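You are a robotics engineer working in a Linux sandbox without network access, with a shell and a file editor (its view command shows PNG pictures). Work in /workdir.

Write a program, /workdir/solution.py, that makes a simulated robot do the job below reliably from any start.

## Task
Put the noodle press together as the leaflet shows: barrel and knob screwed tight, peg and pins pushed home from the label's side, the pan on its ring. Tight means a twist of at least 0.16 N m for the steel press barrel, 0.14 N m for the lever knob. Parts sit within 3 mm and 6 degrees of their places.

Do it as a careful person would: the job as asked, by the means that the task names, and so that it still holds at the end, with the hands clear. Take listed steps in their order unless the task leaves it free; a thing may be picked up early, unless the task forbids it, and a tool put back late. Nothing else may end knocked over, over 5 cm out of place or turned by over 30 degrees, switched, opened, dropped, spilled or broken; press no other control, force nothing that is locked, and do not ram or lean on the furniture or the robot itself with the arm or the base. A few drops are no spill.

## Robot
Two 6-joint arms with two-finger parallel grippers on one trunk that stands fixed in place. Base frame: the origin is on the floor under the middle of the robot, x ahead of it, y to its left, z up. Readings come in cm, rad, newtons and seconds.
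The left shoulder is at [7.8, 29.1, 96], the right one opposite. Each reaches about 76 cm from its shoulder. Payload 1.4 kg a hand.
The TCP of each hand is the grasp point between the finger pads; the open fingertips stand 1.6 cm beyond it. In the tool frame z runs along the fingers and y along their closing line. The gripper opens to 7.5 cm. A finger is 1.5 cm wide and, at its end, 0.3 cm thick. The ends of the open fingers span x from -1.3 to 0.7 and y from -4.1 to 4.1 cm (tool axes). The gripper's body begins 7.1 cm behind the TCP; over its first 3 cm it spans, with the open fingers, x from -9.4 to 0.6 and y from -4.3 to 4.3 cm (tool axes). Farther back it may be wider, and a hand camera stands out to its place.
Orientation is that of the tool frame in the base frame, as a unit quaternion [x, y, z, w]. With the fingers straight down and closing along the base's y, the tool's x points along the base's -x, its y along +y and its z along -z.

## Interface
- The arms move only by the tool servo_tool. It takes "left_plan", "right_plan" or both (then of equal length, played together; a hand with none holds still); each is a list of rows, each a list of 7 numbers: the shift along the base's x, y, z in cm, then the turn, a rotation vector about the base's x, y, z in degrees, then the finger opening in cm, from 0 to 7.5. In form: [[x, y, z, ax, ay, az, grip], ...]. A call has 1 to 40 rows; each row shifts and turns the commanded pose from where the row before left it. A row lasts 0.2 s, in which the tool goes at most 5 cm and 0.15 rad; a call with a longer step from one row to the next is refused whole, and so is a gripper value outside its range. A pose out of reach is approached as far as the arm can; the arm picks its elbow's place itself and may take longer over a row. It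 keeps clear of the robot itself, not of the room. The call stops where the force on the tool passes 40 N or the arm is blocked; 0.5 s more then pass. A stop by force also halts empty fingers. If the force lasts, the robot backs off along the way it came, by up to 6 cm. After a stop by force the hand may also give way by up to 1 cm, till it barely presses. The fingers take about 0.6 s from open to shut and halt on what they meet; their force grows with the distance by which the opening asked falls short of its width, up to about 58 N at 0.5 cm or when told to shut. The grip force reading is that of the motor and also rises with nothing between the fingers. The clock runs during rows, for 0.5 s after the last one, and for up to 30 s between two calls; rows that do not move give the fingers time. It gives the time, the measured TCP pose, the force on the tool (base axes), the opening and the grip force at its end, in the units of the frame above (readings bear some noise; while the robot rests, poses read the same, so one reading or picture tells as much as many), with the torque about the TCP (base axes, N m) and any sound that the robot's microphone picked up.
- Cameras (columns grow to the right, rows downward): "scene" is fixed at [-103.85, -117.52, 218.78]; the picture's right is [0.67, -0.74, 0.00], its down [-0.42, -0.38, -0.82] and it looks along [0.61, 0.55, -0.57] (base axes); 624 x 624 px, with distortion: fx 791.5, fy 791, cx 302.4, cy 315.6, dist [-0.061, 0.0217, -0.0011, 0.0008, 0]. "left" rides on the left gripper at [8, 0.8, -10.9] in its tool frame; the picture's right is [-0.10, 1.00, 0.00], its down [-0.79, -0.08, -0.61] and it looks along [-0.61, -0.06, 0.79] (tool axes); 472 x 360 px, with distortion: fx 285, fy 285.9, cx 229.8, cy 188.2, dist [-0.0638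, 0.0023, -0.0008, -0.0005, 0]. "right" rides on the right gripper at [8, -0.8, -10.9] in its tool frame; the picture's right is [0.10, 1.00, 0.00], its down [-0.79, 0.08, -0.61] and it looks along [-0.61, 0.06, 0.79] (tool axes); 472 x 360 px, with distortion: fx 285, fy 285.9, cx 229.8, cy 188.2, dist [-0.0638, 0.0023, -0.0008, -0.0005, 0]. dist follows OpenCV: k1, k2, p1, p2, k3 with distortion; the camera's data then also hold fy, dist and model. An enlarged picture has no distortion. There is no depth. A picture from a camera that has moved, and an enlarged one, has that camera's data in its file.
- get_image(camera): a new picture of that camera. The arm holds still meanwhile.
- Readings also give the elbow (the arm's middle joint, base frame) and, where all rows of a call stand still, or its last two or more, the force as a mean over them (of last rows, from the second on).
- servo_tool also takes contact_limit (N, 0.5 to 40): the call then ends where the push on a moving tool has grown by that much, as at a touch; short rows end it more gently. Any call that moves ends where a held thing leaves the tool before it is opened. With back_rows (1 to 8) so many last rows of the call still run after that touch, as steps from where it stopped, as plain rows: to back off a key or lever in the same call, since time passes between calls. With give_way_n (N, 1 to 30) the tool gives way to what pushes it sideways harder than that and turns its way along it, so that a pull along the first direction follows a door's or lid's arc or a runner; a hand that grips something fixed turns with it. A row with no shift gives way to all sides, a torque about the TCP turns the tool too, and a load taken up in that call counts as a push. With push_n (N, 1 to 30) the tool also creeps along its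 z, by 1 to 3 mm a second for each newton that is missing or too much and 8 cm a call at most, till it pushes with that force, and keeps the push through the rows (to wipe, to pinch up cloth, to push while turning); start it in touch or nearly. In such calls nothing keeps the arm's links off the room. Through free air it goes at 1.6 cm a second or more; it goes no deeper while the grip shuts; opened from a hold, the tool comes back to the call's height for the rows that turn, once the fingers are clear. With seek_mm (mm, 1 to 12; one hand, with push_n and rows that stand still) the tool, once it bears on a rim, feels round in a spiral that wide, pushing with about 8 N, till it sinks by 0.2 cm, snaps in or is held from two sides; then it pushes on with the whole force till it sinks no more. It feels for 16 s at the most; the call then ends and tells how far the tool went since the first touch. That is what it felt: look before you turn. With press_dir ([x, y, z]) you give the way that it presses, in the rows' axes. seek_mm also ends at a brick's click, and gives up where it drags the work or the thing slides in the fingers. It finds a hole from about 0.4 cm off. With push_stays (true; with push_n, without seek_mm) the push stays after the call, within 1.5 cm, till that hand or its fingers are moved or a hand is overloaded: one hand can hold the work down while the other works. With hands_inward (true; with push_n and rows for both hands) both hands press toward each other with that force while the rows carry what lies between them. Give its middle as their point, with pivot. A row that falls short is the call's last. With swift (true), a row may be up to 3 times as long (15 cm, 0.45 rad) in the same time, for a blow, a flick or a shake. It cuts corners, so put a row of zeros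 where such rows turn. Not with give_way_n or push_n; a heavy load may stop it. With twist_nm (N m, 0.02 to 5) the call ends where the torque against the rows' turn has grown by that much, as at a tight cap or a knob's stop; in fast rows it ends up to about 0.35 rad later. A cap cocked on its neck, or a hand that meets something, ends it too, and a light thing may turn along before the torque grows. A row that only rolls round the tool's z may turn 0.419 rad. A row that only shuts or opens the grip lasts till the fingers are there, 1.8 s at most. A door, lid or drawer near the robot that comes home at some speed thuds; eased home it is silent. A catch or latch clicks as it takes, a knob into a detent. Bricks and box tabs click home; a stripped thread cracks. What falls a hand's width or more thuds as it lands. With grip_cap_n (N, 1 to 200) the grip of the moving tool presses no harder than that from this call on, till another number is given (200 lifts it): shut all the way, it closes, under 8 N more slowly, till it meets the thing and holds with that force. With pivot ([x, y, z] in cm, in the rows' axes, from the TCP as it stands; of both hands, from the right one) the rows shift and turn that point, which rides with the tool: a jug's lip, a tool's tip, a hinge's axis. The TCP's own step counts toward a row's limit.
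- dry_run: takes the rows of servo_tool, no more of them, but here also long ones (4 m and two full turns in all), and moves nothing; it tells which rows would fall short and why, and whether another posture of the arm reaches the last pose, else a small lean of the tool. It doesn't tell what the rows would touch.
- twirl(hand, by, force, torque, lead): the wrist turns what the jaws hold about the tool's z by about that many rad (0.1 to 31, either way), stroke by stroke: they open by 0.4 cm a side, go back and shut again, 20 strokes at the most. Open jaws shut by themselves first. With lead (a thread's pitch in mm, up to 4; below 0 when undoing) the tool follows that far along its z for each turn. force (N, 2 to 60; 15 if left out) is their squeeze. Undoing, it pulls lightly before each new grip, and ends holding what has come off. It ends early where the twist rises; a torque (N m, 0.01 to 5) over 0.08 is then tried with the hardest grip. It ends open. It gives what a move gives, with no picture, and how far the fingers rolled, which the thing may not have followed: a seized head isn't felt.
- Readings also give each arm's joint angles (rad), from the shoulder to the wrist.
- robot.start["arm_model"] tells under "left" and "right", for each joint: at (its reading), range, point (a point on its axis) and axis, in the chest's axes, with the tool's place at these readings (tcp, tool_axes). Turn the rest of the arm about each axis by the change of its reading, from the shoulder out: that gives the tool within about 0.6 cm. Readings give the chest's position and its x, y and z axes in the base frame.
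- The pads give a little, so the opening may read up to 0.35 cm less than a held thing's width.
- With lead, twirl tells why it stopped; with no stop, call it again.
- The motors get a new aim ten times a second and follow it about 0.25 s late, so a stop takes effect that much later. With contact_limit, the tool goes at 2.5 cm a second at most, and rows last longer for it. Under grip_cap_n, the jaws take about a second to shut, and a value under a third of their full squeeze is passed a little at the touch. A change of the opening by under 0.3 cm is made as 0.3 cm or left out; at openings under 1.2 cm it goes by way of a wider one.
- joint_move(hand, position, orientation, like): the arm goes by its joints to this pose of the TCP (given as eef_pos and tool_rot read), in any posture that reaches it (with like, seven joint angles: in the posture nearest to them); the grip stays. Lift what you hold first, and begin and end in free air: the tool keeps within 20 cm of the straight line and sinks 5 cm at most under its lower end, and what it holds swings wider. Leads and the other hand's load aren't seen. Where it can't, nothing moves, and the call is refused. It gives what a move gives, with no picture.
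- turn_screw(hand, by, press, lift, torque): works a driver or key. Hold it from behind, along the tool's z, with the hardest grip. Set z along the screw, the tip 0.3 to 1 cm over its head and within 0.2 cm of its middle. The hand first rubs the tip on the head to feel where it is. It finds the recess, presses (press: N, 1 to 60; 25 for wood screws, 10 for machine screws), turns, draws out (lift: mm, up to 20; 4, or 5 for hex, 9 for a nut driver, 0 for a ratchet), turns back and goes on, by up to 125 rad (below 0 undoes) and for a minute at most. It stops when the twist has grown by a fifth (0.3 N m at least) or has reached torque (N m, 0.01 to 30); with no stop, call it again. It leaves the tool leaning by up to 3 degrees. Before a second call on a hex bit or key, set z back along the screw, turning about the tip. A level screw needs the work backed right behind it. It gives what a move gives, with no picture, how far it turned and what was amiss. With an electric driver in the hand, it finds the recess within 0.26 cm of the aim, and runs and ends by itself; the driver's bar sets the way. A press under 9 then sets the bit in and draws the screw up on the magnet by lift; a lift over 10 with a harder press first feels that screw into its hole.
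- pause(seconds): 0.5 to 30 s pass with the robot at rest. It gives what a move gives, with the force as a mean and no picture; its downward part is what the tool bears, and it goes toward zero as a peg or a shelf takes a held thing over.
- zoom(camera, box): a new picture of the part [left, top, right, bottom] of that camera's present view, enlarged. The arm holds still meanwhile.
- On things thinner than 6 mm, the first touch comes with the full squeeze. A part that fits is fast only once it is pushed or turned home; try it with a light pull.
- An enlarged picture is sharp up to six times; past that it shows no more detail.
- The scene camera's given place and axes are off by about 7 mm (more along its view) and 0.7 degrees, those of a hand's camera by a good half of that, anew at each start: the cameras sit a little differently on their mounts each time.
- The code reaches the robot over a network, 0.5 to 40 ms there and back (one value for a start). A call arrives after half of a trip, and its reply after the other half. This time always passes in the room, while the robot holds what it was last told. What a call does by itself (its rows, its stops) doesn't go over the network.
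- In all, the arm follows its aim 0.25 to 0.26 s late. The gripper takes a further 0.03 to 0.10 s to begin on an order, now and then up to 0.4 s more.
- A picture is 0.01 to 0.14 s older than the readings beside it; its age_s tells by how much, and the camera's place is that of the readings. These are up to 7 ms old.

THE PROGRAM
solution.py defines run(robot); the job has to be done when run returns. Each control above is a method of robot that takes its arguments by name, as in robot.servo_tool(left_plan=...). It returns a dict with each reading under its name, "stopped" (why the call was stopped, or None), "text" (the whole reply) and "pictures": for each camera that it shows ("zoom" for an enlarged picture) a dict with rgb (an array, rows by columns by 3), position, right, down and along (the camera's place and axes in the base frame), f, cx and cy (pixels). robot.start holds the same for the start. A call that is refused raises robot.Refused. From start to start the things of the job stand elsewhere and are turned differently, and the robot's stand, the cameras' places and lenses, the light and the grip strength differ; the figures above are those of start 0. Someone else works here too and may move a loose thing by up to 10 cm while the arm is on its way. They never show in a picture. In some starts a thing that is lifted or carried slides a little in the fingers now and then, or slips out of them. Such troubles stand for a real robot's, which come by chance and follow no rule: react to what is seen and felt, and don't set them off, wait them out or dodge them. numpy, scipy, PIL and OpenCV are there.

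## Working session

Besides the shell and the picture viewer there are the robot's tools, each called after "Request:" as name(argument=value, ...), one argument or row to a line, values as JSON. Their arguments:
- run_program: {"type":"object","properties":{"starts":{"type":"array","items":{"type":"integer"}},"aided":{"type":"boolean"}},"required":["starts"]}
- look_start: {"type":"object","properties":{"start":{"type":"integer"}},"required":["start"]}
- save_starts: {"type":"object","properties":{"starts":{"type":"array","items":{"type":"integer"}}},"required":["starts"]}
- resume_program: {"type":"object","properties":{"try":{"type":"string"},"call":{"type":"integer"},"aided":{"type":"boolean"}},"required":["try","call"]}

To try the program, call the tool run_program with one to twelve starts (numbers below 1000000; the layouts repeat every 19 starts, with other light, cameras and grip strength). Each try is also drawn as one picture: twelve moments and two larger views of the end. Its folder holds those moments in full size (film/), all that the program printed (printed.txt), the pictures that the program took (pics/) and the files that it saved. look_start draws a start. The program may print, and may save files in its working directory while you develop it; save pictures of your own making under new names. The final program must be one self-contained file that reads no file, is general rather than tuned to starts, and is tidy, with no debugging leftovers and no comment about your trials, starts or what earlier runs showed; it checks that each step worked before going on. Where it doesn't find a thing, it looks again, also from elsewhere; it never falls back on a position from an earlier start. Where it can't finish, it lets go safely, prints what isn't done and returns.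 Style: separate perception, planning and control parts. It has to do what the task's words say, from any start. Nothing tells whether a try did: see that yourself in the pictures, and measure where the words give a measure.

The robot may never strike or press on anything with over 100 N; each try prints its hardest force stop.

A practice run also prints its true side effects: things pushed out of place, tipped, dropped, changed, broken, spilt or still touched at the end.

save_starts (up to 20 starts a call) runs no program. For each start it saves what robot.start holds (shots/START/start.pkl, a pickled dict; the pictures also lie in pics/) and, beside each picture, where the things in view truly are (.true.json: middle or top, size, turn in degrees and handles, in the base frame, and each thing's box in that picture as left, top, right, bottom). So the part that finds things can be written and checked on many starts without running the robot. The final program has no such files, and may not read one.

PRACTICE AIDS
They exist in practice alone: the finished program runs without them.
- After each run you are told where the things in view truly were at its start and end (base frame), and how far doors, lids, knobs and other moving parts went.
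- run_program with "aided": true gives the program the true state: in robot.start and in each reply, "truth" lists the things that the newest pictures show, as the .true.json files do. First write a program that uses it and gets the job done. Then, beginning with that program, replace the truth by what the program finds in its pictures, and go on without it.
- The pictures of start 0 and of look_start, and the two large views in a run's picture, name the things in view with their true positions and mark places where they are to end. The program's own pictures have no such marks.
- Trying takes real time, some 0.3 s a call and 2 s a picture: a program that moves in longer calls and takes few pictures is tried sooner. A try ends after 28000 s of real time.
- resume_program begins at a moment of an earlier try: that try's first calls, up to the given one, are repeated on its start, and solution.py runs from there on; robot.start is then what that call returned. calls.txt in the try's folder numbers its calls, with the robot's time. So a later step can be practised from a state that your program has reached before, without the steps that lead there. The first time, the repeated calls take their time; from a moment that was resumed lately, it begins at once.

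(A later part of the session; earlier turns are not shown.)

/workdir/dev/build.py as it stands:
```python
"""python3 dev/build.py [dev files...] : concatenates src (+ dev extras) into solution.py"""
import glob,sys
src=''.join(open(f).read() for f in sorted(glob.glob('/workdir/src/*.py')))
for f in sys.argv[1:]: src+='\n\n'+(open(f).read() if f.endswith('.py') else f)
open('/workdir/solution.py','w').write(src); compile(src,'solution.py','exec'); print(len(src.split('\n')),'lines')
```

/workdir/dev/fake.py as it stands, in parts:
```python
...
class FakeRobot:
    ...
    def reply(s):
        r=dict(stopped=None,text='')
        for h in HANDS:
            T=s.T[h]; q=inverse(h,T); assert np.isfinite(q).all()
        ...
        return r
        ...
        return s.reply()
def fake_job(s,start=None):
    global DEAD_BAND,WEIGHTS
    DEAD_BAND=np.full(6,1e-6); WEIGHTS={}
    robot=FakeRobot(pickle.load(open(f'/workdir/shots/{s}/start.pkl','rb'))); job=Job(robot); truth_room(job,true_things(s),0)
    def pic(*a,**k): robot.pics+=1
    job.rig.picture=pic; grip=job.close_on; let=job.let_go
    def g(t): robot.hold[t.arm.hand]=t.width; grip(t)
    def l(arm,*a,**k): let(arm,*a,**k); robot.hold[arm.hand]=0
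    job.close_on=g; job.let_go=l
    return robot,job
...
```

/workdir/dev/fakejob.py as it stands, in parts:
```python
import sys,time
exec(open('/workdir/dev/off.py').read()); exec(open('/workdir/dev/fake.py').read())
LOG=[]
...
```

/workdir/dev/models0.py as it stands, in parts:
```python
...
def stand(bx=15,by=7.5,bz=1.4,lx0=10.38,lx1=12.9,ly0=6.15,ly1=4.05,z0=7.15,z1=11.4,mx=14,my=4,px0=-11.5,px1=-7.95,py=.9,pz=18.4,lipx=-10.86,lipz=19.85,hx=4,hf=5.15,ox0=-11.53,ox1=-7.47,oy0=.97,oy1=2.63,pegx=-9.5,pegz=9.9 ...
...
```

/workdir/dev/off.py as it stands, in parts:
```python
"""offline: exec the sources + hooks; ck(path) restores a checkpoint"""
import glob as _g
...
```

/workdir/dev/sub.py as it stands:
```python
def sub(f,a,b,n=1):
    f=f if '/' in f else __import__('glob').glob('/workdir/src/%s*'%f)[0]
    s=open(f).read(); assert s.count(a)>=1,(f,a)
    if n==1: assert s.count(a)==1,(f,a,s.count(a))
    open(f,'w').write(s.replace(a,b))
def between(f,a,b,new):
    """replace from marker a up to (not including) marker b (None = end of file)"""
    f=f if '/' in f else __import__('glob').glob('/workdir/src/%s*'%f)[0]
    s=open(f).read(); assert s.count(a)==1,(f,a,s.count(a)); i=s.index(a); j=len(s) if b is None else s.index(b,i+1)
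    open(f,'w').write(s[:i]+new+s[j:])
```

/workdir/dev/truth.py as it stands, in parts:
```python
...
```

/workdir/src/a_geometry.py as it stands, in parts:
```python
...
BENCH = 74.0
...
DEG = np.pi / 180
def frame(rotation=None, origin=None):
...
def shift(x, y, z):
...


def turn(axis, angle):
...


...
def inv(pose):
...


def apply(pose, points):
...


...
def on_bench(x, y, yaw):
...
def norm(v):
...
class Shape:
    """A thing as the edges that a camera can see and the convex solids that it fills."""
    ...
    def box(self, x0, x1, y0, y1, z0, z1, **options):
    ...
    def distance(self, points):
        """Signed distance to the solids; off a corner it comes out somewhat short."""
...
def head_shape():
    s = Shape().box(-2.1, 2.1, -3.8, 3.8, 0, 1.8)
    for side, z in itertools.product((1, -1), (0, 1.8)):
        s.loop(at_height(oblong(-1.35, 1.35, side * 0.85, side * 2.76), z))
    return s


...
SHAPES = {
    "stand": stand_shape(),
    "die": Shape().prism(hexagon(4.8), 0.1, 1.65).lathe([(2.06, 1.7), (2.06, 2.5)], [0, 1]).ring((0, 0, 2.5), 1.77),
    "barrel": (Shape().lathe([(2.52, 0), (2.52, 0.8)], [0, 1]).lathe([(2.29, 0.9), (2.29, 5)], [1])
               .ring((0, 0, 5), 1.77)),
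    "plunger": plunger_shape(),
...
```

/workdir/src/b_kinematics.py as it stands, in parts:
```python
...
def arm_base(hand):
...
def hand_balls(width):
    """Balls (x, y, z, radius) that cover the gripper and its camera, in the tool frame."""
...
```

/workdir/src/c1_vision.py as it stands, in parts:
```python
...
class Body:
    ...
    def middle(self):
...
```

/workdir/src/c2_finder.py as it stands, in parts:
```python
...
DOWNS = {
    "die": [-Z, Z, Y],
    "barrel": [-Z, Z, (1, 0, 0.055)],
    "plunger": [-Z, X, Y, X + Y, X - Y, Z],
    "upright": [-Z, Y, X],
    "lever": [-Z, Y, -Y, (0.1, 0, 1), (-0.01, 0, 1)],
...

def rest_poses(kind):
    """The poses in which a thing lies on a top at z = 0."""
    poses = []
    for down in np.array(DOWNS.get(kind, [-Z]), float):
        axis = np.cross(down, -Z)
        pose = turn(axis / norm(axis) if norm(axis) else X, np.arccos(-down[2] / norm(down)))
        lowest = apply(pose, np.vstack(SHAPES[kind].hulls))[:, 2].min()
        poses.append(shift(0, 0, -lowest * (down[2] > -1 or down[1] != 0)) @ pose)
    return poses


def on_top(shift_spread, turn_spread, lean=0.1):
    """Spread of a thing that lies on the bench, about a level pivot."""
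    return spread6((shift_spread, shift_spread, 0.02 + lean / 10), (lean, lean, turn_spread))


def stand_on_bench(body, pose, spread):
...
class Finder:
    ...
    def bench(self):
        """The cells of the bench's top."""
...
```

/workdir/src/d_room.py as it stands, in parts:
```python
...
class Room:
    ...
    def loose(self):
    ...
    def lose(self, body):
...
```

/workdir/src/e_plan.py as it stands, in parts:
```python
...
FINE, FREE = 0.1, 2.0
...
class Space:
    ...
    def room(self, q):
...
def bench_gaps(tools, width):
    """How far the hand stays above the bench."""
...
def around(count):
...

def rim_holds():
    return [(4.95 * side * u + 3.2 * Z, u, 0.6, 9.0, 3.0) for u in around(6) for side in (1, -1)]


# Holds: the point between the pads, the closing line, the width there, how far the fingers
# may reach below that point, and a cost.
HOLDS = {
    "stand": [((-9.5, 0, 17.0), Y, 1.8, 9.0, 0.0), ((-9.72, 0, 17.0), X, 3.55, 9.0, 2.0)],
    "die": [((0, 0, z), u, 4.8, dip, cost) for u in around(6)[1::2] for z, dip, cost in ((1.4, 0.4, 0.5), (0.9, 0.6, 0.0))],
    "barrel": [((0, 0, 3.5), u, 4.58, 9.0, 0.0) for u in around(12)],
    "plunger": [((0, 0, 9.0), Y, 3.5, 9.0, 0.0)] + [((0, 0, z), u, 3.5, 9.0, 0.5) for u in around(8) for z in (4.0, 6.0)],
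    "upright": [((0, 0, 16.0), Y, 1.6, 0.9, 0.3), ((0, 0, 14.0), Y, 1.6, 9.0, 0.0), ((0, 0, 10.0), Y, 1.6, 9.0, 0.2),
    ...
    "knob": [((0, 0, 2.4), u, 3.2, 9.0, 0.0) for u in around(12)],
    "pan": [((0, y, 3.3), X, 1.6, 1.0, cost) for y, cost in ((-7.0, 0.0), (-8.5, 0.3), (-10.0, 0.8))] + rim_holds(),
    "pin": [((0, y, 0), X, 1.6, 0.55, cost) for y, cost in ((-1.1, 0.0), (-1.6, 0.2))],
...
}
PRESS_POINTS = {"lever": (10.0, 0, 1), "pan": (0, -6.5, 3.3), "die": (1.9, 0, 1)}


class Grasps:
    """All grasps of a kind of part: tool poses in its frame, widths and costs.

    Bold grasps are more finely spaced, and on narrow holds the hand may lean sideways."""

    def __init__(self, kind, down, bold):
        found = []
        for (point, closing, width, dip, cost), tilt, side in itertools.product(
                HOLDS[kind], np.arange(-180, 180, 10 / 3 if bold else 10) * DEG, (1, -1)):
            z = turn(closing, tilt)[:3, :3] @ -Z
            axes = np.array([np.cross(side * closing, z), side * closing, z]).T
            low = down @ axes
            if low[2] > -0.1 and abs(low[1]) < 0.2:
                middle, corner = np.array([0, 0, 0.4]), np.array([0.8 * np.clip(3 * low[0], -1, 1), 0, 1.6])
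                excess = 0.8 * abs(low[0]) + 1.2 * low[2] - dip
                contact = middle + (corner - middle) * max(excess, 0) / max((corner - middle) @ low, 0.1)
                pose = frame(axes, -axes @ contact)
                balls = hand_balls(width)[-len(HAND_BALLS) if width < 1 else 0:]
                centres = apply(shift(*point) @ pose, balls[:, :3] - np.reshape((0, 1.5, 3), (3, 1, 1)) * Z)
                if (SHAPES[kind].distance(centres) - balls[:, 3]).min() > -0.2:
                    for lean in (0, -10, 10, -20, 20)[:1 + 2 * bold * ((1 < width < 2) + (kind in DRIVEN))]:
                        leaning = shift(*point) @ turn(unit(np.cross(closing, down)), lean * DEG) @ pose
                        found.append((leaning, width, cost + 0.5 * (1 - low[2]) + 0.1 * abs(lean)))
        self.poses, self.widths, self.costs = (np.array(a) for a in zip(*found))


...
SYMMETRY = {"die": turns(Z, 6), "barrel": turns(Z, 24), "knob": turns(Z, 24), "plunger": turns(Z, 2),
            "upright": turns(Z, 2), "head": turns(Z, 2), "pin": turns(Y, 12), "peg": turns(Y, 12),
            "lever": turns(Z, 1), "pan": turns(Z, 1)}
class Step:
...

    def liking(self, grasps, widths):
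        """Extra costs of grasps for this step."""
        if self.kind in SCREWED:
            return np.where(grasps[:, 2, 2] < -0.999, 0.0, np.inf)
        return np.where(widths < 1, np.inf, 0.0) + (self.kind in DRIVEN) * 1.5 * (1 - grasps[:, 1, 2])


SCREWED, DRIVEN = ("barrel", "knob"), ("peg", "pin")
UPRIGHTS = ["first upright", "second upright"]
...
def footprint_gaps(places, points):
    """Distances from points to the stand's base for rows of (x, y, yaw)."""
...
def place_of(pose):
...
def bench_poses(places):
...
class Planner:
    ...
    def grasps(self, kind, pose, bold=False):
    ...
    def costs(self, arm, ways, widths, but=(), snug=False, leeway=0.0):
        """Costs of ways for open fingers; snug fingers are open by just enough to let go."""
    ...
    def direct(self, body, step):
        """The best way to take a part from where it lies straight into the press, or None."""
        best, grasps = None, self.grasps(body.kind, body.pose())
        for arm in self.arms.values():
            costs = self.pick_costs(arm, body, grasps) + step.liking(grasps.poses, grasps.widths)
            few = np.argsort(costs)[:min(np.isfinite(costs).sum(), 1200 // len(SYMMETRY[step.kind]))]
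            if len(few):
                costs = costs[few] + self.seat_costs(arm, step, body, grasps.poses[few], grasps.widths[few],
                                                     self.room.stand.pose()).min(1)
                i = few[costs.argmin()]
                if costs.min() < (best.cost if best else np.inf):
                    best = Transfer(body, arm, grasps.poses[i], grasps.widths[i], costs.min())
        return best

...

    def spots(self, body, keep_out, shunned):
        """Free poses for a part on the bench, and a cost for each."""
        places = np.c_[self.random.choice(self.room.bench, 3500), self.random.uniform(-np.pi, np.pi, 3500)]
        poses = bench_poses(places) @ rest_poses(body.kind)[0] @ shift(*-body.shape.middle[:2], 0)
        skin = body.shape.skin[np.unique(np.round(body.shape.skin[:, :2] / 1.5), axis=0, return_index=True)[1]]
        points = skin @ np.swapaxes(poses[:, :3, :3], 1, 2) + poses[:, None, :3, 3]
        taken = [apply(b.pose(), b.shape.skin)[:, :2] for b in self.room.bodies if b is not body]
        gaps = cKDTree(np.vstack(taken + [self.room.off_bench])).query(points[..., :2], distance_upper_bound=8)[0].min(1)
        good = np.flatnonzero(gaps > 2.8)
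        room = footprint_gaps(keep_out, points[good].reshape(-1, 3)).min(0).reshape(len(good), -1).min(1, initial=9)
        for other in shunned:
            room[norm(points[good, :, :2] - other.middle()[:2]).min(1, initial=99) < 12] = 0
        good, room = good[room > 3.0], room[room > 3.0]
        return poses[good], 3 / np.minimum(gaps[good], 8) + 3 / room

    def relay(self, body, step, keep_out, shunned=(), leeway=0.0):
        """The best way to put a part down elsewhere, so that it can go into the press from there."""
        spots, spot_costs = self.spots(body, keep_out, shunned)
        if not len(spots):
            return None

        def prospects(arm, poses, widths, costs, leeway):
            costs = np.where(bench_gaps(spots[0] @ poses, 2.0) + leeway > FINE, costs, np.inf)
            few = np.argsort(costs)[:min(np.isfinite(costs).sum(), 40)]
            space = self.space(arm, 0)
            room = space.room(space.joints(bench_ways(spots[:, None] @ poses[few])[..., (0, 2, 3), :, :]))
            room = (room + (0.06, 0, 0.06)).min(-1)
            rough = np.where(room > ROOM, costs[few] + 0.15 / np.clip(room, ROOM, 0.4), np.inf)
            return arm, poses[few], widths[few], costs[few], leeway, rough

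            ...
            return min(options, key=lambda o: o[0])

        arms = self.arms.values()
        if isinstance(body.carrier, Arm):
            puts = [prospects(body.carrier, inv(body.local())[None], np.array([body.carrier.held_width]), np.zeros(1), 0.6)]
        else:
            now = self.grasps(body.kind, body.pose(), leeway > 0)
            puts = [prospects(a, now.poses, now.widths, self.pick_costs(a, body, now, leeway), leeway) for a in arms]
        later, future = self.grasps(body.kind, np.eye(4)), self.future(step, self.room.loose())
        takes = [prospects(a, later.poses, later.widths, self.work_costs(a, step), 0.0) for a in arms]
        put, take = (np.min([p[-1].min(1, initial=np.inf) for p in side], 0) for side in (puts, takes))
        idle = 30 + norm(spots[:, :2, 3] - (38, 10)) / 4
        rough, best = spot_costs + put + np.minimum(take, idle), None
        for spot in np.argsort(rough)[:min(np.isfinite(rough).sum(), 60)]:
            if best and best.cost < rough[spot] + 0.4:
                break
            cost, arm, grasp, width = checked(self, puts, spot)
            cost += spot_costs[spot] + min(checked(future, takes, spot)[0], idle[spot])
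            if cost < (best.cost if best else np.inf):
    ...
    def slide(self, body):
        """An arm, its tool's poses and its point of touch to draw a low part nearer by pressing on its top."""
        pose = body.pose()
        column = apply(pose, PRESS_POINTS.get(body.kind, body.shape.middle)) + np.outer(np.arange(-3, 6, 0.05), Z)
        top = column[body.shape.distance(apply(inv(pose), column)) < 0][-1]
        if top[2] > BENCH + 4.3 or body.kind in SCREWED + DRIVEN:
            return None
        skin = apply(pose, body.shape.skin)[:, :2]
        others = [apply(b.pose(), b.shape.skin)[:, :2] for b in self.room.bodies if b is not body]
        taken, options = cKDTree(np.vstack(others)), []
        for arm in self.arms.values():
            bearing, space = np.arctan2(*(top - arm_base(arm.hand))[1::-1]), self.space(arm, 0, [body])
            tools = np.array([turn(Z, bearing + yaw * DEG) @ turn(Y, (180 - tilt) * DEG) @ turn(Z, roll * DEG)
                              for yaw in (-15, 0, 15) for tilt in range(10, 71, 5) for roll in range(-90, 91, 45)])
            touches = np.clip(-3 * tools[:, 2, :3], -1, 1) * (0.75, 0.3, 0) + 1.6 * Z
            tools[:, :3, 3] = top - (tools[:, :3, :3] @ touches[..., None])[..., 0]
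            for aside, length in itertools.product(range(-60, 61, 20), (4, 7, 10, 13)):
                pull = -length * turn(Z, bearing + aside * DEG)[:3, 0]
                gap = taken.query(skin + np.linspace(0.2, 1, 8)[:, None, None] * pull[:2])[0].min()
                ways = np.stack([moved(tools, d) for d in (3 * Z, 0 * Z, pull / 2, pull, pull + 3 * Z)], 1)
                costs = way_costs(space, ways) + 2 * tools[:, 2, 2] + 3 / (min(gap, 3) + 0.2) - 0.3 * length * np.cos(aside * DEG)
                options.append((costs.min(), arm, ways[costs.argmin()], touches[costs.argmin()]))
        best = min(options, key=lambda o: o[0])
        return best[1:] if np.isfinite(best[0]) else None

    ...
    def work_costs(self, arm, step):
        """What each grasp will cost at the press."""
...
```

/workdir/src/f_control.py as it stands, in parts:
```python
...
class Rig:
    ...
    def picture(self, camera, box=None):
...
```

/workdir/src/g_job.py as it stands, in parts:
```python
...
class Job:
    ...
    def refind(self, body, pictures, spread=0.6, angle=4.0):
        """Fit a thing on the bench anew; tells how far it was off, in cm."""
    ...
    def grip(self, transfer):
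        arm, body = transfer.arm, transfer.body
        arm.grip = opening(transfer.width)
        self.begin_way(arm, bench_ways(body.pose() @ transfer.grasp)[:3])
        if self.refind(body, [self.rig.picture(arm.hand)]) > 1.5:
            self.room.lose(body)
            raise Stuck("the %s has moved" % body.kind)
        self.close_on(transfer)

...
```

```bash
cd /workdir && python3 - <<'E'
exec(open('dev/sub.py').read())
sub('a_','''    s = Shape().box(-2.1, 2.1, -3.8, 3.8, 0, 1.8)
    for side, z in''','''    s = Shape().box(-2.1, 2.1, -3.8, 3.8, 0, 1.8, solid=False).box(-2.1, 2.1, -0.85, 0.85, 0, 1.8, edges=False)
    for side in (1, -1):
        s.box(-2.1, 2.1, side * 2.76, side * 3.8, 0, 1.8, edges=False).box(side * 1.35, side * 2.1, -3.8, 3.8, 0, 1.8, edges=False)
    for side, z in''')
between('c2','def rest_poses(kind):','def on_top','''def resting(kind, down):
    """The pose of a thing on a top at z = 0 with one of its directions pointing down."""
    down = np.array(down, float)
    axis = np.cross(down, -Z)
    pose = turn(axis / norm(axis) if norm(axis) else X, np.arccos(-down[2] / norm(down)))
    lowest = apply(pose, np.vstack(SHAPES[kind].hulls))[:, 2].min()
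    return shift(0, 0, -lowest * (norm(down + Z) > 0)) @ pose


def rest_poses(kind):
    return [resting(kind, down) for down in DOWNS.get(kind, [-Z])]


''')
sub('e_','''    "die": [((0, 0, z), u, 4.8, dip, cost) for u in around(6)[1::2] for z, dip, cost in ((1.4, 0.4, 0.5), (0.9, 0.6, 0.0))],
    "barrel": [((0, 0, 3.5), u, 4.58, 9.0, 0.0) for u in around(12)],
''','''    "die": [((0, 0, z), u, 4.8, dip, cost) for u in around(6)[1::2] for z, dip, cost in ((1.4, 0.4, 0.5), (0.9, 0.6, 0.0))],
    "barrel": [((0, 0, 3.5), u, 4.58, 9.0, 0.0) for u in around(12)],
''')
between('e_','PRESS_POINTS = ','class Grasps:','''
# Holds that only serve to move a part on the bench.
MAKESHIFTS = {
    "die": [((0, 0, 0.85), u, 5.45, 9.0, 2.0) for u in around(6)[::2]],
    "barrel": [((0, 0, 2.5), u, 4.58, 9.0, 2.0) for u in around(12)],
    "lever": [((x, 0, 1.3), Z, 2.6, 0.3, 2.0) for x in (-1.2, -3.3)],
    "head": [((0, 0, 1.45), Y, 1.7, 0.45, 2.0)],
    "pan": [(4.95 * side * u + 3.2 * Z, u, 0.6, 9.0, 3.0) for u in around(6) for side in (1, -1)],
}
PRESS_POINTS = {"lever": [(10.0, 0, 1.65), (-12.5, 0, 2.6)], "pan": [(0, -6.5, 4.0)], "head": [(0, 1.8, 1.0), (0, -1.8, 1.0)]}


def goal_poses(kind, pose):
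    """The ways to put a part down. An upset one may go on its side first; the lever may tip back by itself."""
    poses = rest_poses(kind) + [resting(kind, (0, side, -1)) for side in (0.5, -0.5) if kind == "lever"]
    like = SYMMETRY[kind][::len(SYMMETRY[kind]) // 8 + 1]
    halfway = [p @ turned for p in poses[1:] for turned in like if pose[2, 2] < min(p[2, 2] + 0.1, 0.8)]
    return poses[:1] + sorted(halfway, key=lambda p: -p[2, 2])


''')
sub('e_','''def rim_holds():
    return [(4.95 * side * u + 3.2 * Z, u, 0.6, 9.0, 3.0) for u in around(6) for side in (1, -1)]


''','')
sub('e_',' + rim_holds(),',',')
sub('e_','''                HOLDS[kind], np.arange''','''                HOLDS[kind] + MAKESHIFTS.get(kind, []), np.arange''')
sub('e_','''                excess = 0.8 * abs(low[0]) + 1.2 * low[2] - dip
''','''                excess = 0.8 * abs(low[0]) + 1.2 * low[2] - min(dip, bottom - down @ point - 0.25)
''')
sub('e_','''        found = []
        for (point, closing''','''        found, bottom = [], (np.vstack(SHAPES[kind].hulls) @ down).max()
        for (point, closing''')
sub('e_','''        self.poses, self.widths, self.costs = (np.array(a) for a in zip(*found))
''','''        self.poses, self.widths, self.costs = (np.array([grasp[i] for grasp in found]) for i in range(3))
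        self.poses = self.poses.reshape(-1, 4, 4)
''')
between('e_','    def liking(self, grasps, widths):','SCREWED, DRIVEN =','''    def liking(self, grasps):
        """Extra costs of grasps for this step."""
        fit = (grasps.costs < 2) & ((grasps.poses[:, 2, 2] < -0.999) | (self.kind not in SCREWED))
        return np.where(fit, 0.0, np.inf) + (self.kind in DRIVEN) * 1.5 * (1 - grasps.poses[:, 1, 2])


''')
sub('e_','step.liking(grasps.poses, grasps.widths)','step.liking(grasps)',3)
sub('e_','def spots(self, body, keep_out, shunned):','def spots(self, body, rest, keep_out, shunned):')
sub('e_','''        poses = bench_poses(places) @ rest_poses(body.kind)[0] @ shift(*-body.shape.middle[:2], 0)
        skin = body.shape.skin[np.unique(np.round(body.shape.skin[:, :2] / 1.5), axis=0, return_index=True)[1]]
''','''        poses = bench_poses(places) @ shift(*-apply(rest, body.shape.middle)[:2], 0) @ rest
        skin = body.shape.skin[np.unique(np.round(apply(rest, body.shape.skin)[:, :2] / 1.5), axis=0, return_index=True)[1]]
''')
sub('e_','''        """The best way to put a part down elsewhere, so that it can go into the press from there."""
        spots, spot_costs = self.spots(body, keep_out, shunned)
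''','''        """The best way to put a part down elsewhere, so that it can go on from there, or None."""
        transfers = (self.relay_as(body, rest, step, keep_out, shunned, leeway) for rest in goal_poses(body.kind, body.pose()))
        return next(filter(None, transfers), None)

    def relay_as(self, body, rest, step, keep_out, shunned, leeway):
        spots, spot_costs = self.spots(body, rest, keep_out, shunned)
''')
sub('e_','''        later, future = self.grasps(body.kind, np.eye(4)), self.future(step, self.room.loose())
        takes = [prospects(a, later.poses, later.widths, self.work_costs(a, step), 0.0) for a in arms]
''','''        if not any(np.isfinite(p[-1]).any() for p in puts):
            return None
        later, future = self.grasps(body.kind, rest), self.future(step, self.room.loose())
        righting = np.where(bench_gaps(shift(0, 0, BENCH) @ rest_poses(body.kind)[0] @ later.poses, 2.0) > FINE, later.costs, np.inf)
        takes = [prospects(a, later.poses, later.widths, self.work_costs(a, step) if rest[2, 2] > 0.88 else righting, 0.0)
                 for a in arms]
''')
sub('e_','''            costs = np.where(bench_gaps(spots[0] @ poses, 2.0) + leeway > FINE, costs, np.inf)''','''            costs = np.where(bench_gaps(spots[0] @ poses, widths + 2.2) + leeway > FINE, costs, np.inf)''')
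between('e_','''        """An arm, its tool's poses and its point of touch to draw''','''            for aside, length in''','''        """An arm, its tool's poses and its point of touch to draw a low part nearer with the fingertips."""
        pose = body.pose()
        if body.kind not in PRESS_POINTS or pose[2, 2] < 0.9:
            return None
        skin, tips = apply(pose, body.shape.skin)[:, :2], hand_balls(0.0)
        others = [apply(b.pose(), b.shape.skin)[:, :2] for b in self.room.bodies if b is not body]
        taken, options = cKDTree(np.vstack(others)), []
        for arm, top in itertools.product(self.arms.values(), apply(pose, PRESS_POINTS[body.kind])):
            bearing, space = np.arctan2(*(top - arm_base(arm.hand))[1::-1]), self.space(arm, 0, [body])
            tools = np.array([turn(Z, bearing + yaw * DEG) @ turn(Y, (180 - tilt) * DEG) @ turn(Z, roll * DEG)
                              for yaw in (-15, 0, 15) for tilt in range(10, 71, 5) for roll in (0, -20, 20, -45, 45, -90, 90)])
            touches = np.clip(-3 * tools[:, 2, :3], -1, 1) * (0.75, 0.3, 0) + 1.6 * Z
            tools[:, :3, 3] = top - (tools[:, :3, :3] @ touches[..., None])[..., 0]
            clear = [(body.shape.distance(apply(inv(pose) @ tool, tips[:, :3])) - tips[:, 3]).min() > -0.15 for tool in tools]
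''')
sub('e_','''                options.append((costs.min(), arm, ways[costs.argmin()], touches[costs.argmin()]))
''','''                costs = np.where(clear, costs, np.inf)
                options.append((costs.min(), arm, ways[costs.argmin()], touches[costs.argmin()]))
''')
sub('g_','''        if self.refind(body, [self.rig.picture(arm.hand)]) > 1.5:
            self.room.lose(body)
            raise''','''        if self.refind(body, [self.rig.picture(arm.hand)]) > 1.5:
            raise''')
# offline stand-ins
sub('dev/fake.py','''def fake_job(s,start=None):''','''    def joint_move(s,hand,position,orientation,like):
        s.calls+=1; s.T[hand]=frame(Rotation.from_quat(orientation).as_matrix(),position); return s.reply()
Job.look=lambda s,*a:None
Job.measure=lambda s,*a:0.9
Job.feel_in=lambda s,*a:True
def fake_job(s,start=None):''')
E
(python3 dev/fakejob.py 0 1 2 3 4 5 6 7 8 > /tmp/fa.txt 2>&1 &) ; timeout 570 python3 dev/fakejob.py 9 10 11 12 13 14 15 16 17 18 > /tmp/fb.txt 2>&1; cut -c1-250 /tmp/fa.txt /tmp/fb.txt
```

```text
0 FAIL barrel Stuck('the barrel does not go in') 9s calls 299 sim 437 plun upri leve peg | |     [the barrel does not go in]     [the barrel does not go in]     [the barrel does not go in]
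1 FAIL barrel Stuck('the barrel does not go in') 9s calls 255 sim 383 leve | |     [the barrel does not go in]     [the barrel does not go in]     [the barrel does not go in]
2 FAIL barrel Stuck('the barrel does not go in') 11s calls 292 sim 424 die leve pan | |     [the barrel does not go in]     [the barrel does not go in]     [the barrel does not go in]
3 FAIL barrel Stuck('the barrel does not go in') 10s calls 295 sim 428 die upri leve | |     [the barrel does not go in]     [the barrel does not go in]     [the barrel does not go in]
4 FAIL barrel Stuck('the barrel does not go in') 8s calls 258 sim 382 die | barr |     [the barrel does not go in]     [the barrel does not go in]     [the barrel does not go in]
5 FAIL barrel Stuck('the barrel does not go in') 7s calls 267 sim 370 leve | |     [the barrel does not go in]     [the barrel does not go in]     [the barrel does not go in]
6 FAIL barrel Stuck('the barrel does not go in') 11s calls 292 sim 429 die leve pin | |     [the barrel does not go in]     [the barrel does not go in]     [the barrel does not go in]
7 FAIL barrel Stuck('the barrel does not go in') 8s calls 262 sim 357 leve | |     [the barrel does not go in]     [the barrel does not go in]     [the barrel does not go in]
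8 FAIL barrel Stuck('the barrel does not go in') 9s calls 276 sim 395 leve | |     [the barrel does not go in]     [the barrel does not go in]     [the barrel does not go in]
9 FAIL barrel Stuck('the barrel does not go in') 8s calls 297 sim 415 knob upri | barr |     [the barrel does not go in]     [the barrel does not go in]     [the barrel does not go in]
10 FAIL barrel Stuck('the barrel does not go in') 10s calls 267 sim 388 leve barr | |     [the barrel does not go in]     [the barrel does not go in]     [the barrel does not go in]
11 FAIL barrel Stuck('the barrel does not go in') 10s calls 275 sim 405 die leve | barr |     [the barrel does not go in]     [the barrel does not go in]     [the barrel does not go in]
12 FAIL barrel Stuck('the barrel does not go in') 11s calls 312 sim 453 plun leve? peg pan | |     [the barrel does not go in]     [the barrel does not go in]     [the barrel does not go in]
13 FAIL barrel Stuck('the barrel does not go in') 8s calls 288 sim 420 leve!? peg | |     [the barrel does not go in]     [the barrel does not go in]     [the barrel does not go in]
14 FAIL barrel Stuck('the barrel does not go in') 10s calls 285 sim 431 upri upri leve? peg | |     [the barrel does not go in]     [the barrel does not go in]     [the barrel does not go in]
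15 FAIL barrel Stuck('the barrel does not go in') 8s calls 252 sim 341 die | |     [the barrel does not go in]     [the barrel does not go in]     [the barrel does not go in]
16 FAIL barrel Stuck('the barrel does not go in') 9s calls 277 sim 405 leve pin | |     [the barrel does not go in]     [the barrel does not go in]     [the barrel does not go in]
17 FAIL barrel Stuck('the barrel does not go in') 9s calls 280 sim 405 die leve | |     [the barrel does not go in]     [the barrel does not go in]     [the barrel does not go in]
18 FAIL barrel Stuck('the barrel does not go in') 9s calls 265 sim 381 leve | |     [the barrel does not go in]     [the barrel does not go in]     [the barrel does not go in]
```

```bash
cd /workdir && sed -i 's/^Job.screw=.*/Job.screw=lambda s,arm,step:s.rig.glide(arm,s.way(arm,step)[0][-1]) or True/' dev/fakejob.py && cat > dev/fakeall.sh <<'E'
cd /workdir; python3 dev/fakejob.py 0 1 2 3 4 5 6 7 8 > /tmp/fa.txt 2>&1 & timeout 570 python3 dev/fakejob.py 9 10 11 12 13 14 15 16 17 18 > /tmp/fb.txt 2>&1; wait; cat /tmp/fa.txt /tmp/fb.txt | tr -s ' ' | cut -c1-220
E
bash dev/fakeall.sh
```

```text
0 OK 18s calls 386 sim 772 plun upri leve peg | | plun | | upri | | | pin | pin | head | knob | pan | 
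1 OK 18s calls 329 sim 694 leve | | | | upri | peg | | | | PULL-head PULL-head head | knob | pan | 
2 OK 19s calls 340 sim 734 die leve pan | | | | upri | | | pin! | pin | head | knob | | 
3 OK 17s calls 361 sim 739 die upri leve | | | | | peg | | pin | pin | head | knob | pan | 
4 OK 15s calls 339 sim 725 die | barr | | upri! | upri | peg! | | | pin | head | knob | | 
5 OK 17s calls 299 sim 656 leve | | | | | | | pin | pin | head | knob | | 
6 OK 17s calls 333 sim 694 die leve pin | | | | | peg | | | pin | PULL-head PULL-head head | knob | | 
7 OK 16s calls 291 sim 619 leve | | | | upri | | | | | PULL-head PULL-head | knob | pan | 
8 OK 19s calls 342 sim 746 leve | | | | upri | | | pin | pin | head | knob | pan! | 
9 OK 14s calls 348 sim 710 knob upri | barr | | | | peg | leve | pin | pin | head | | | 
10 OK 17s calls 312 sim 668 leve barr | | | | upri | | | | pin | head | knob | | 
11 OK 17s calls 354 sim 738 die leve | barr | | | upri | peg | | pin | pin! | head | knob | pan | 
12 OK 16s calls 349 sim 708 plun leve? peg pan | | | | | | leve | pin | pin | head | | | 
13 OK 14s calls 296 sim 668 leve!? peg | | plun | | | | | | pin | | | pan | 
14 OK 17s calls 361 sim 772 upri upri leve? peg | | plun | | | | leve | | pin | head | knob | pan | 
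15 OK 13s calls 305 sim 642 die | | | | | | leve | | pin | head | knob | pan | 
16 OK 16s calls 319 sim 690 leve pin | | | | | | | | pin | head | knob | pan | 
17 OK 17s calls 350 sim 737 die leve | | | | upri | peg | | pin | pin | head | knob | pan | 
18 OK 16s calls 325 sim 696 leve | | | | | peg | | pin | pin | PULL-head PULL-head head | | | 
```

```bash
cd /workdir && python3 dev/build.py dev/hooks.py dev/exp1.py && cat > dev/fakeupset.py <<'E'
import sys,time
exec(open('/workdir/dev/fakejob.py').read().split("for s in map(int")[0])
for kind in sys.argv[1:]:
  for k,rest in list(enumerate(rest_poses(kind)))[1:]:
    out=[]
    for s in (3,9,15,5):
        robot,job=fake_job(s); LOG.clear(); t0=time.time(); rng=np.random.default_rng(s+k)
        b=next(b for b in job.room.bodies if b.kind==kind); m=b.middle()
        others=np.vstack([apply(o.pose(),o.shape.skin)[:,:2] for o in job.room.bodies if o is not b])
        for i in range(300):
            P=on_bench(*(m[:2]+rng.normal(size=2)*(1+i/30)),rng.uniform(-3,3))@shift(*-apply(rest,b.shape.middle)[:2],0)@rest
            if cKDTree(others).query(apply(P,b.shape.skin)[:,:2])[0].min()>2.5 and footprint_gaps(place_of(job.room.stand.pose())[None],P[None,:3,3]).min()>2: break
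        stand_on_bench(b,P,on_top(.3,3)); seq=[]
        try:
            for i in range(5):
                job.relay(b,place_of(job.room.stand.pose())[None]); seq.append('%.1f'%b.pose()[2,2])
                if b.pose()[2,2]>0.88: break
        except Stuck as e: seq.append(str(e)[:14])
        out.append('(%d,%d) %s %.0fs'%(m[0],m[1],'>'.join(seq),time.time()-t0))
    print(kind,np.round(DOWNS[kind][k],1),' | '.join(out),flush=True)
E
(timeout 560 python3 dev/fakeupset.py die barrel knob pin > /tmp/fa.txt 2>&1 &) ; timeout 560 python3 dev/fakeupset.py upright plunger lever head > /tmp/fb.txt 2>&1; sleep 5; cut -c1-250 /tmp/fa.txt /tmp/fb.txt
```

```text
2956 lines
die [0. 0. 1.] (36,18) -1.0>-1.0>-1.0>-1.0>-1.0 6s | (58,52) -1.0>-1.0>-1.0>-1.0>-1.0 4s | (30,12) -1.0>-1.0>-1.0>-1.0>-1.0 5s | (32,48) -1.0>-1.0>-1.0>-1.0>-1.0 6s
die [0. 1. 0.] (36,18) 0.0>0.0>0.0>0.0>0.0 2s | (58,52) no way to take 1s | (30,12) 0.0>0.0>0.0>0.0>0.0 1s | (32,48) 0.0>0.0>0.0>0.0>0.0 1s
barrel [0. 0. 1.] (38,50) -0.1>1.0 3s | (66,55) -0.1>1.0 2s | (32,33) -0.1>-0.1>1.0 4s | (32,55) -0.1>1.0 2s
barrel [1.  0.  0.1] (38,50) -0.1>1.0 1s | (66,55) -0.1>1.0 2s | (32,33) -0.1>1.0 2s | (32,55) -0.1>1.0 1s
knob [1. 0. 0.] (40,-13) 1.0 1s | (34,20) 1.0 1s | (56,-6) 0.4>1.0 1s | (38,-29) 0.4>1.0 1s
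knob [ 1.   0.  -0.4] (40,-13) 1.0 1s | (34,20) 0.4>1.0 2s | (56,-6) 0.4>1.0 1s | (38,-29) 1.0 1s
knob [0. 0. 1.] (40,-13) -1.0>-1.0>-1.0>-1.0>-1.0 12s | (34,20) -1.0>-1.0>-1.0>-1.0>-1.0 11s | (56,-6) -1.0>-1.0>-1.0>-1.0>-1.0 11s | (38,-29) -1.0>-1.0>-1.0>-1.0>-1.0 16s
pin [-0. -1. -0.] (39,0) 0.0>0.0>0.0>0.0>0.0 1s | (33,-14) 0.0>0.0>0.0>0.0>0.0 1s | (22,6) 0.0>0.0>0.0>0.0>0.0 2s | (46,-18) 0.0>0.0>0.0>0.0>0.0 1s
upright [0. 1. 0.] (69,3) no way to take 1s | (69,16) no way to take 1s | (34,-25) 0.0>1.0 1s | (48,2) 0.0>1.0 2s
upright [1. 0. 0.] (69,3) no way to take 1s | (69,16) no way to take 1s | (34,-25) 1.0 1s | (48,2) 0.0>1.0 1s
plunger [1. 0. 0.] (68,19) no way to take 1s | (41,37) 1.0 1s | (22,40) 0.0>1.0 1s | (68,52) no way to take 1s
plunger [0. 1. 0.] (68,19) no way to take 1s | (41,37) 1.0 1s | (22,40) 0.0>1.0 1s | (68,52) 0.0>1.0 3s
plunger [1. 1. 0.] (68,19) no way to take 2s | (41,37) 0.0>1.0 1s | (22,40) 0.0>1.0 1s | (68,52) 0.0>0.0>0.0>0.0>0.0 5s
plunger [ 1. -1.  0.] (68,19) no way to take 1s | (41,37) 1.0 1s | (22,40) 0.0>1.0 1s | (68,52) 0.0>0.0>0.0>0.0>0.0 5s
plunger [0. 0. 1.] (68,19) -1.0>0.0>1.0 7s | (41,37) 0.0>1.0 2s | (22,40) 0.0>1.0 2s | (68,52) 0.0>1.0 2s
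lever [0. 1. 0.] (43,26) no way to take 1s | (36,55) no way to take 1s | (38,52) no way to take 1s | (36,17) no way to take 2s
lever [-0. -1. -0.] (43,26) no way to take 2s | (36,55) no way to take 2s | (38,52) no way to take 2s | (36,17) no way to take 2s
lever [0.1 0.  1. ] (43,26) -1.0>-1.0>-1.0>-1.0>-1.0 14s | (36,55) -1.0>-1.0>-1.0>-1.0>-1.0 6s | (38,52) -1.0>-1.0>-1.0>-1.0>-1.0 7s | (36,17) -1.0>-1.0>-1.0>-1.0>-1.0 5s
lever [-0.  0.  1.] (43,26) -1.0>-1.0>-1.0>-1.0>-1.0 12s | (36,55) -1.0>-1.0>-1.0>-1.0>-1.0 5s | (38,52) -1.0>-1.0>-1.0>-1.0>-1.0 6s | (36,17) -1.0>-1.0>-1.0>-1.0>-1.0 5s
head [1. 0. 0.] (54,-10) no way to take 0s | (53,-12) no way to take 0s | (58,-15) no way to take 0s | (75,-16) no way to take 0s
head [0. 1. 0.] (54,-10) 0.0>0.0>0.0>0.0>0.0 2s | (53,-12) 0.0>0.0>0.0>0.0>0.0 2s | (58,-15) no way to take 0s | (75,-16) 0.0>0.0>0.0>0.0>0.0 3s
```

Request:
resume_program(
  try="027_start44",
  call=683,
)

```text
start 44: the program ran to its end; ended at 2185 s after 511 calls; force stops 0; side effects: none; picture: runs/034_start44/film.png
truly, at the start (base frame, cm): noodle press stand middle [52.0, 23.8, 83.9], turned -94.0 degrees; brass noodle die middle [28.7, 19.8, 75.2], turned 119.0 degrees; forked plunger middle [36.1, 65.8, 79.0], turned -17.0 degrees; press upright middle [29.2, -4.5, 82.5], turned 93.0 degrees; press upright middle [49.9, -11.5, 82.5], turned -154.0 degrees; head block middle [74.6, -9.6, 74.9], turned -159.0 degrees; press lever middle [37.8, 44.0, 75.3], turned 91.0 degrees; long wooden peg middle [32.8, -20.9, 74.6], turned 119.0 degrees; red-headed steel pin middle [36.2, 21.8, 74.6], turned 150.0 degrees; red-headed steel pin middle [52.3, -20.3, 74.6], turned -78.0 degrees; small noodle pan middle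 [64.7, 61.7, 76.0], turned -74.0 degrees; steel press barrel middle [31.5, 57.5, 76.5], turned -113.0 degrees; lever knob middle [36.6, -28.8, 75.7], turned 76.0 degrees; pin rest middle [34.5, -5.0, 75.0], turned -90.0 degrees; slotted block middle [52.0, -2.0, 75.3], turned -90.0 degrees
truly, at the end (base frame, cm): noodle press stand middle [42.7, 24.3, 83.9], turned -164.0 degrees; brass noodle die middle [38.9, 23.2, 85.9], turned 16.0 degrees; forked plunger middle [38.9, 23.3, 90.0], turned 15.0 degrees; press upright middle [52.4, 25.3, 91.0], turned -164.0 degrees; press upright middle [51.3, 28.7, 91.0], turned -164.0 degrees; head block middle [51.9, 27.0, 98.4], turned -164.0 degrees; press lever middle [39.6, 23.5, 93.8], turned -164.0 degrees; long wooden peg middle [51.7, 27.7, 84.0], turned -164.0 degrees; red-headed steel pin middle [51.6, 27.8, 93.8], turned -163.0 degrees; red-headed steel pin middle [39.0, 23.2, 93.8], turned -164.0 degrees; small noodle pan middle [37.8, 27.0, 77.6], turned -163.0 degrees; steel press barrel middle [38.9, 23.2, 89.0], turned 22.0 degrees; lever knob middle [27.6, 20.1, 95.8], turned -102.0 degrees
END 1194 12
```

```bash
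cd /workdir && cat > dev/br.sh <<'E'
grep "inserted\|TROUBLE\|CHECK\|stirred\|seen\|caught\|inspect\|Error\|SLID\|pull\|GIVEN" /workdir/runs/$1/log.txt | sed 's/CHECKPOINT/CK/; s/\b0\././g; s/  */ /g; s/\[ /[/g' | cut -c1-${3:-130} | tail -${2:-50}
E
bash dev/br.sh 034_start44
```

```text
[691] pull head right [.07 -.18 -.4 ] [-9.7 -2.6 5.5]
[692] pull head right [.13 . -.23] [5.9 1.6 .9]
[745] stirred 1.03 [.2 .22 .97]
[748] inserted head block True True short by -.11
[755] inspect head block .68 [-.05 -.05 -.11] [.21 -.07 .28]
[755] CK head block real 1230 s
[806] caught? .46
[924] inserted knob True True short by .02
[933] inspect knob .69 [-.05 -.17 -.11] [1.11 -.13 -5.33]
[936] inspect knob .64 [-.02 -.15 -.09] [1.04 .04 -5.05]
[936] TROUBLE the knob is off its seat
[946] inspect knob .7 [-.1 -.25 -.15] [-.99 1.42 -4.32]
[949] inspect knob .65 [-.02 -.22 -.11] [-.28 .82 -9.79]
[959] caught? .54
[966] inserted knob True True short by .25
[974] inspect knob .67 [.04 -.13 -.09] [-.97 .39 -6.22]
[977] inspect knob .65 [.04 -.13 -.11] [-.89 .2 2.76]
[977] CK knob real 2282 s
[1018] stirred .09 [.17 .81 .01]
[1019] inserted pan True True short by .15
[1027] inspect pan .56 [-.26 .31 .09] [-.07 .06 -.15]
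[1030] inspect pan .57 [-.21 .31 .09] [-.05 .06 -.34]
[1030] TROUBLE the pan is off its seat
[1039] inspect pan .63 [.15 .02 .14] [.16 .14 -.41]
[1043] inspect pan .63 [.16 .02 .16] [.2 -.06 -.47]
[1074] stirred -.25 [.25 1.14 .35]
[1074] inserted pan False False short by .35
[1132] inserted pan True True short by .25
[1140] inspect pan .64 [.04 .33 .13] [.37 .1 .66]
[1143] inspect pan .63 [-.27 .33 .13] [.53 .08 .56]
[1143] TROUBLE the pan is off its seat
[1151] inspect pan .67 [.09 .33 .14] [.41 .1 .71]
[1154] inspect pan .66 [-.23 .34 .13] [.54 .02 .75]
[1176] inserted pan True True short by .1
[1184] inspect pan .68 [-.16 -.21 .14] [.12 -.13 .34]
[1188] inspect pan .65 [.04 -.19 .15] [.28 -.13 .44]
[1188] CK pan real 2543 s
```

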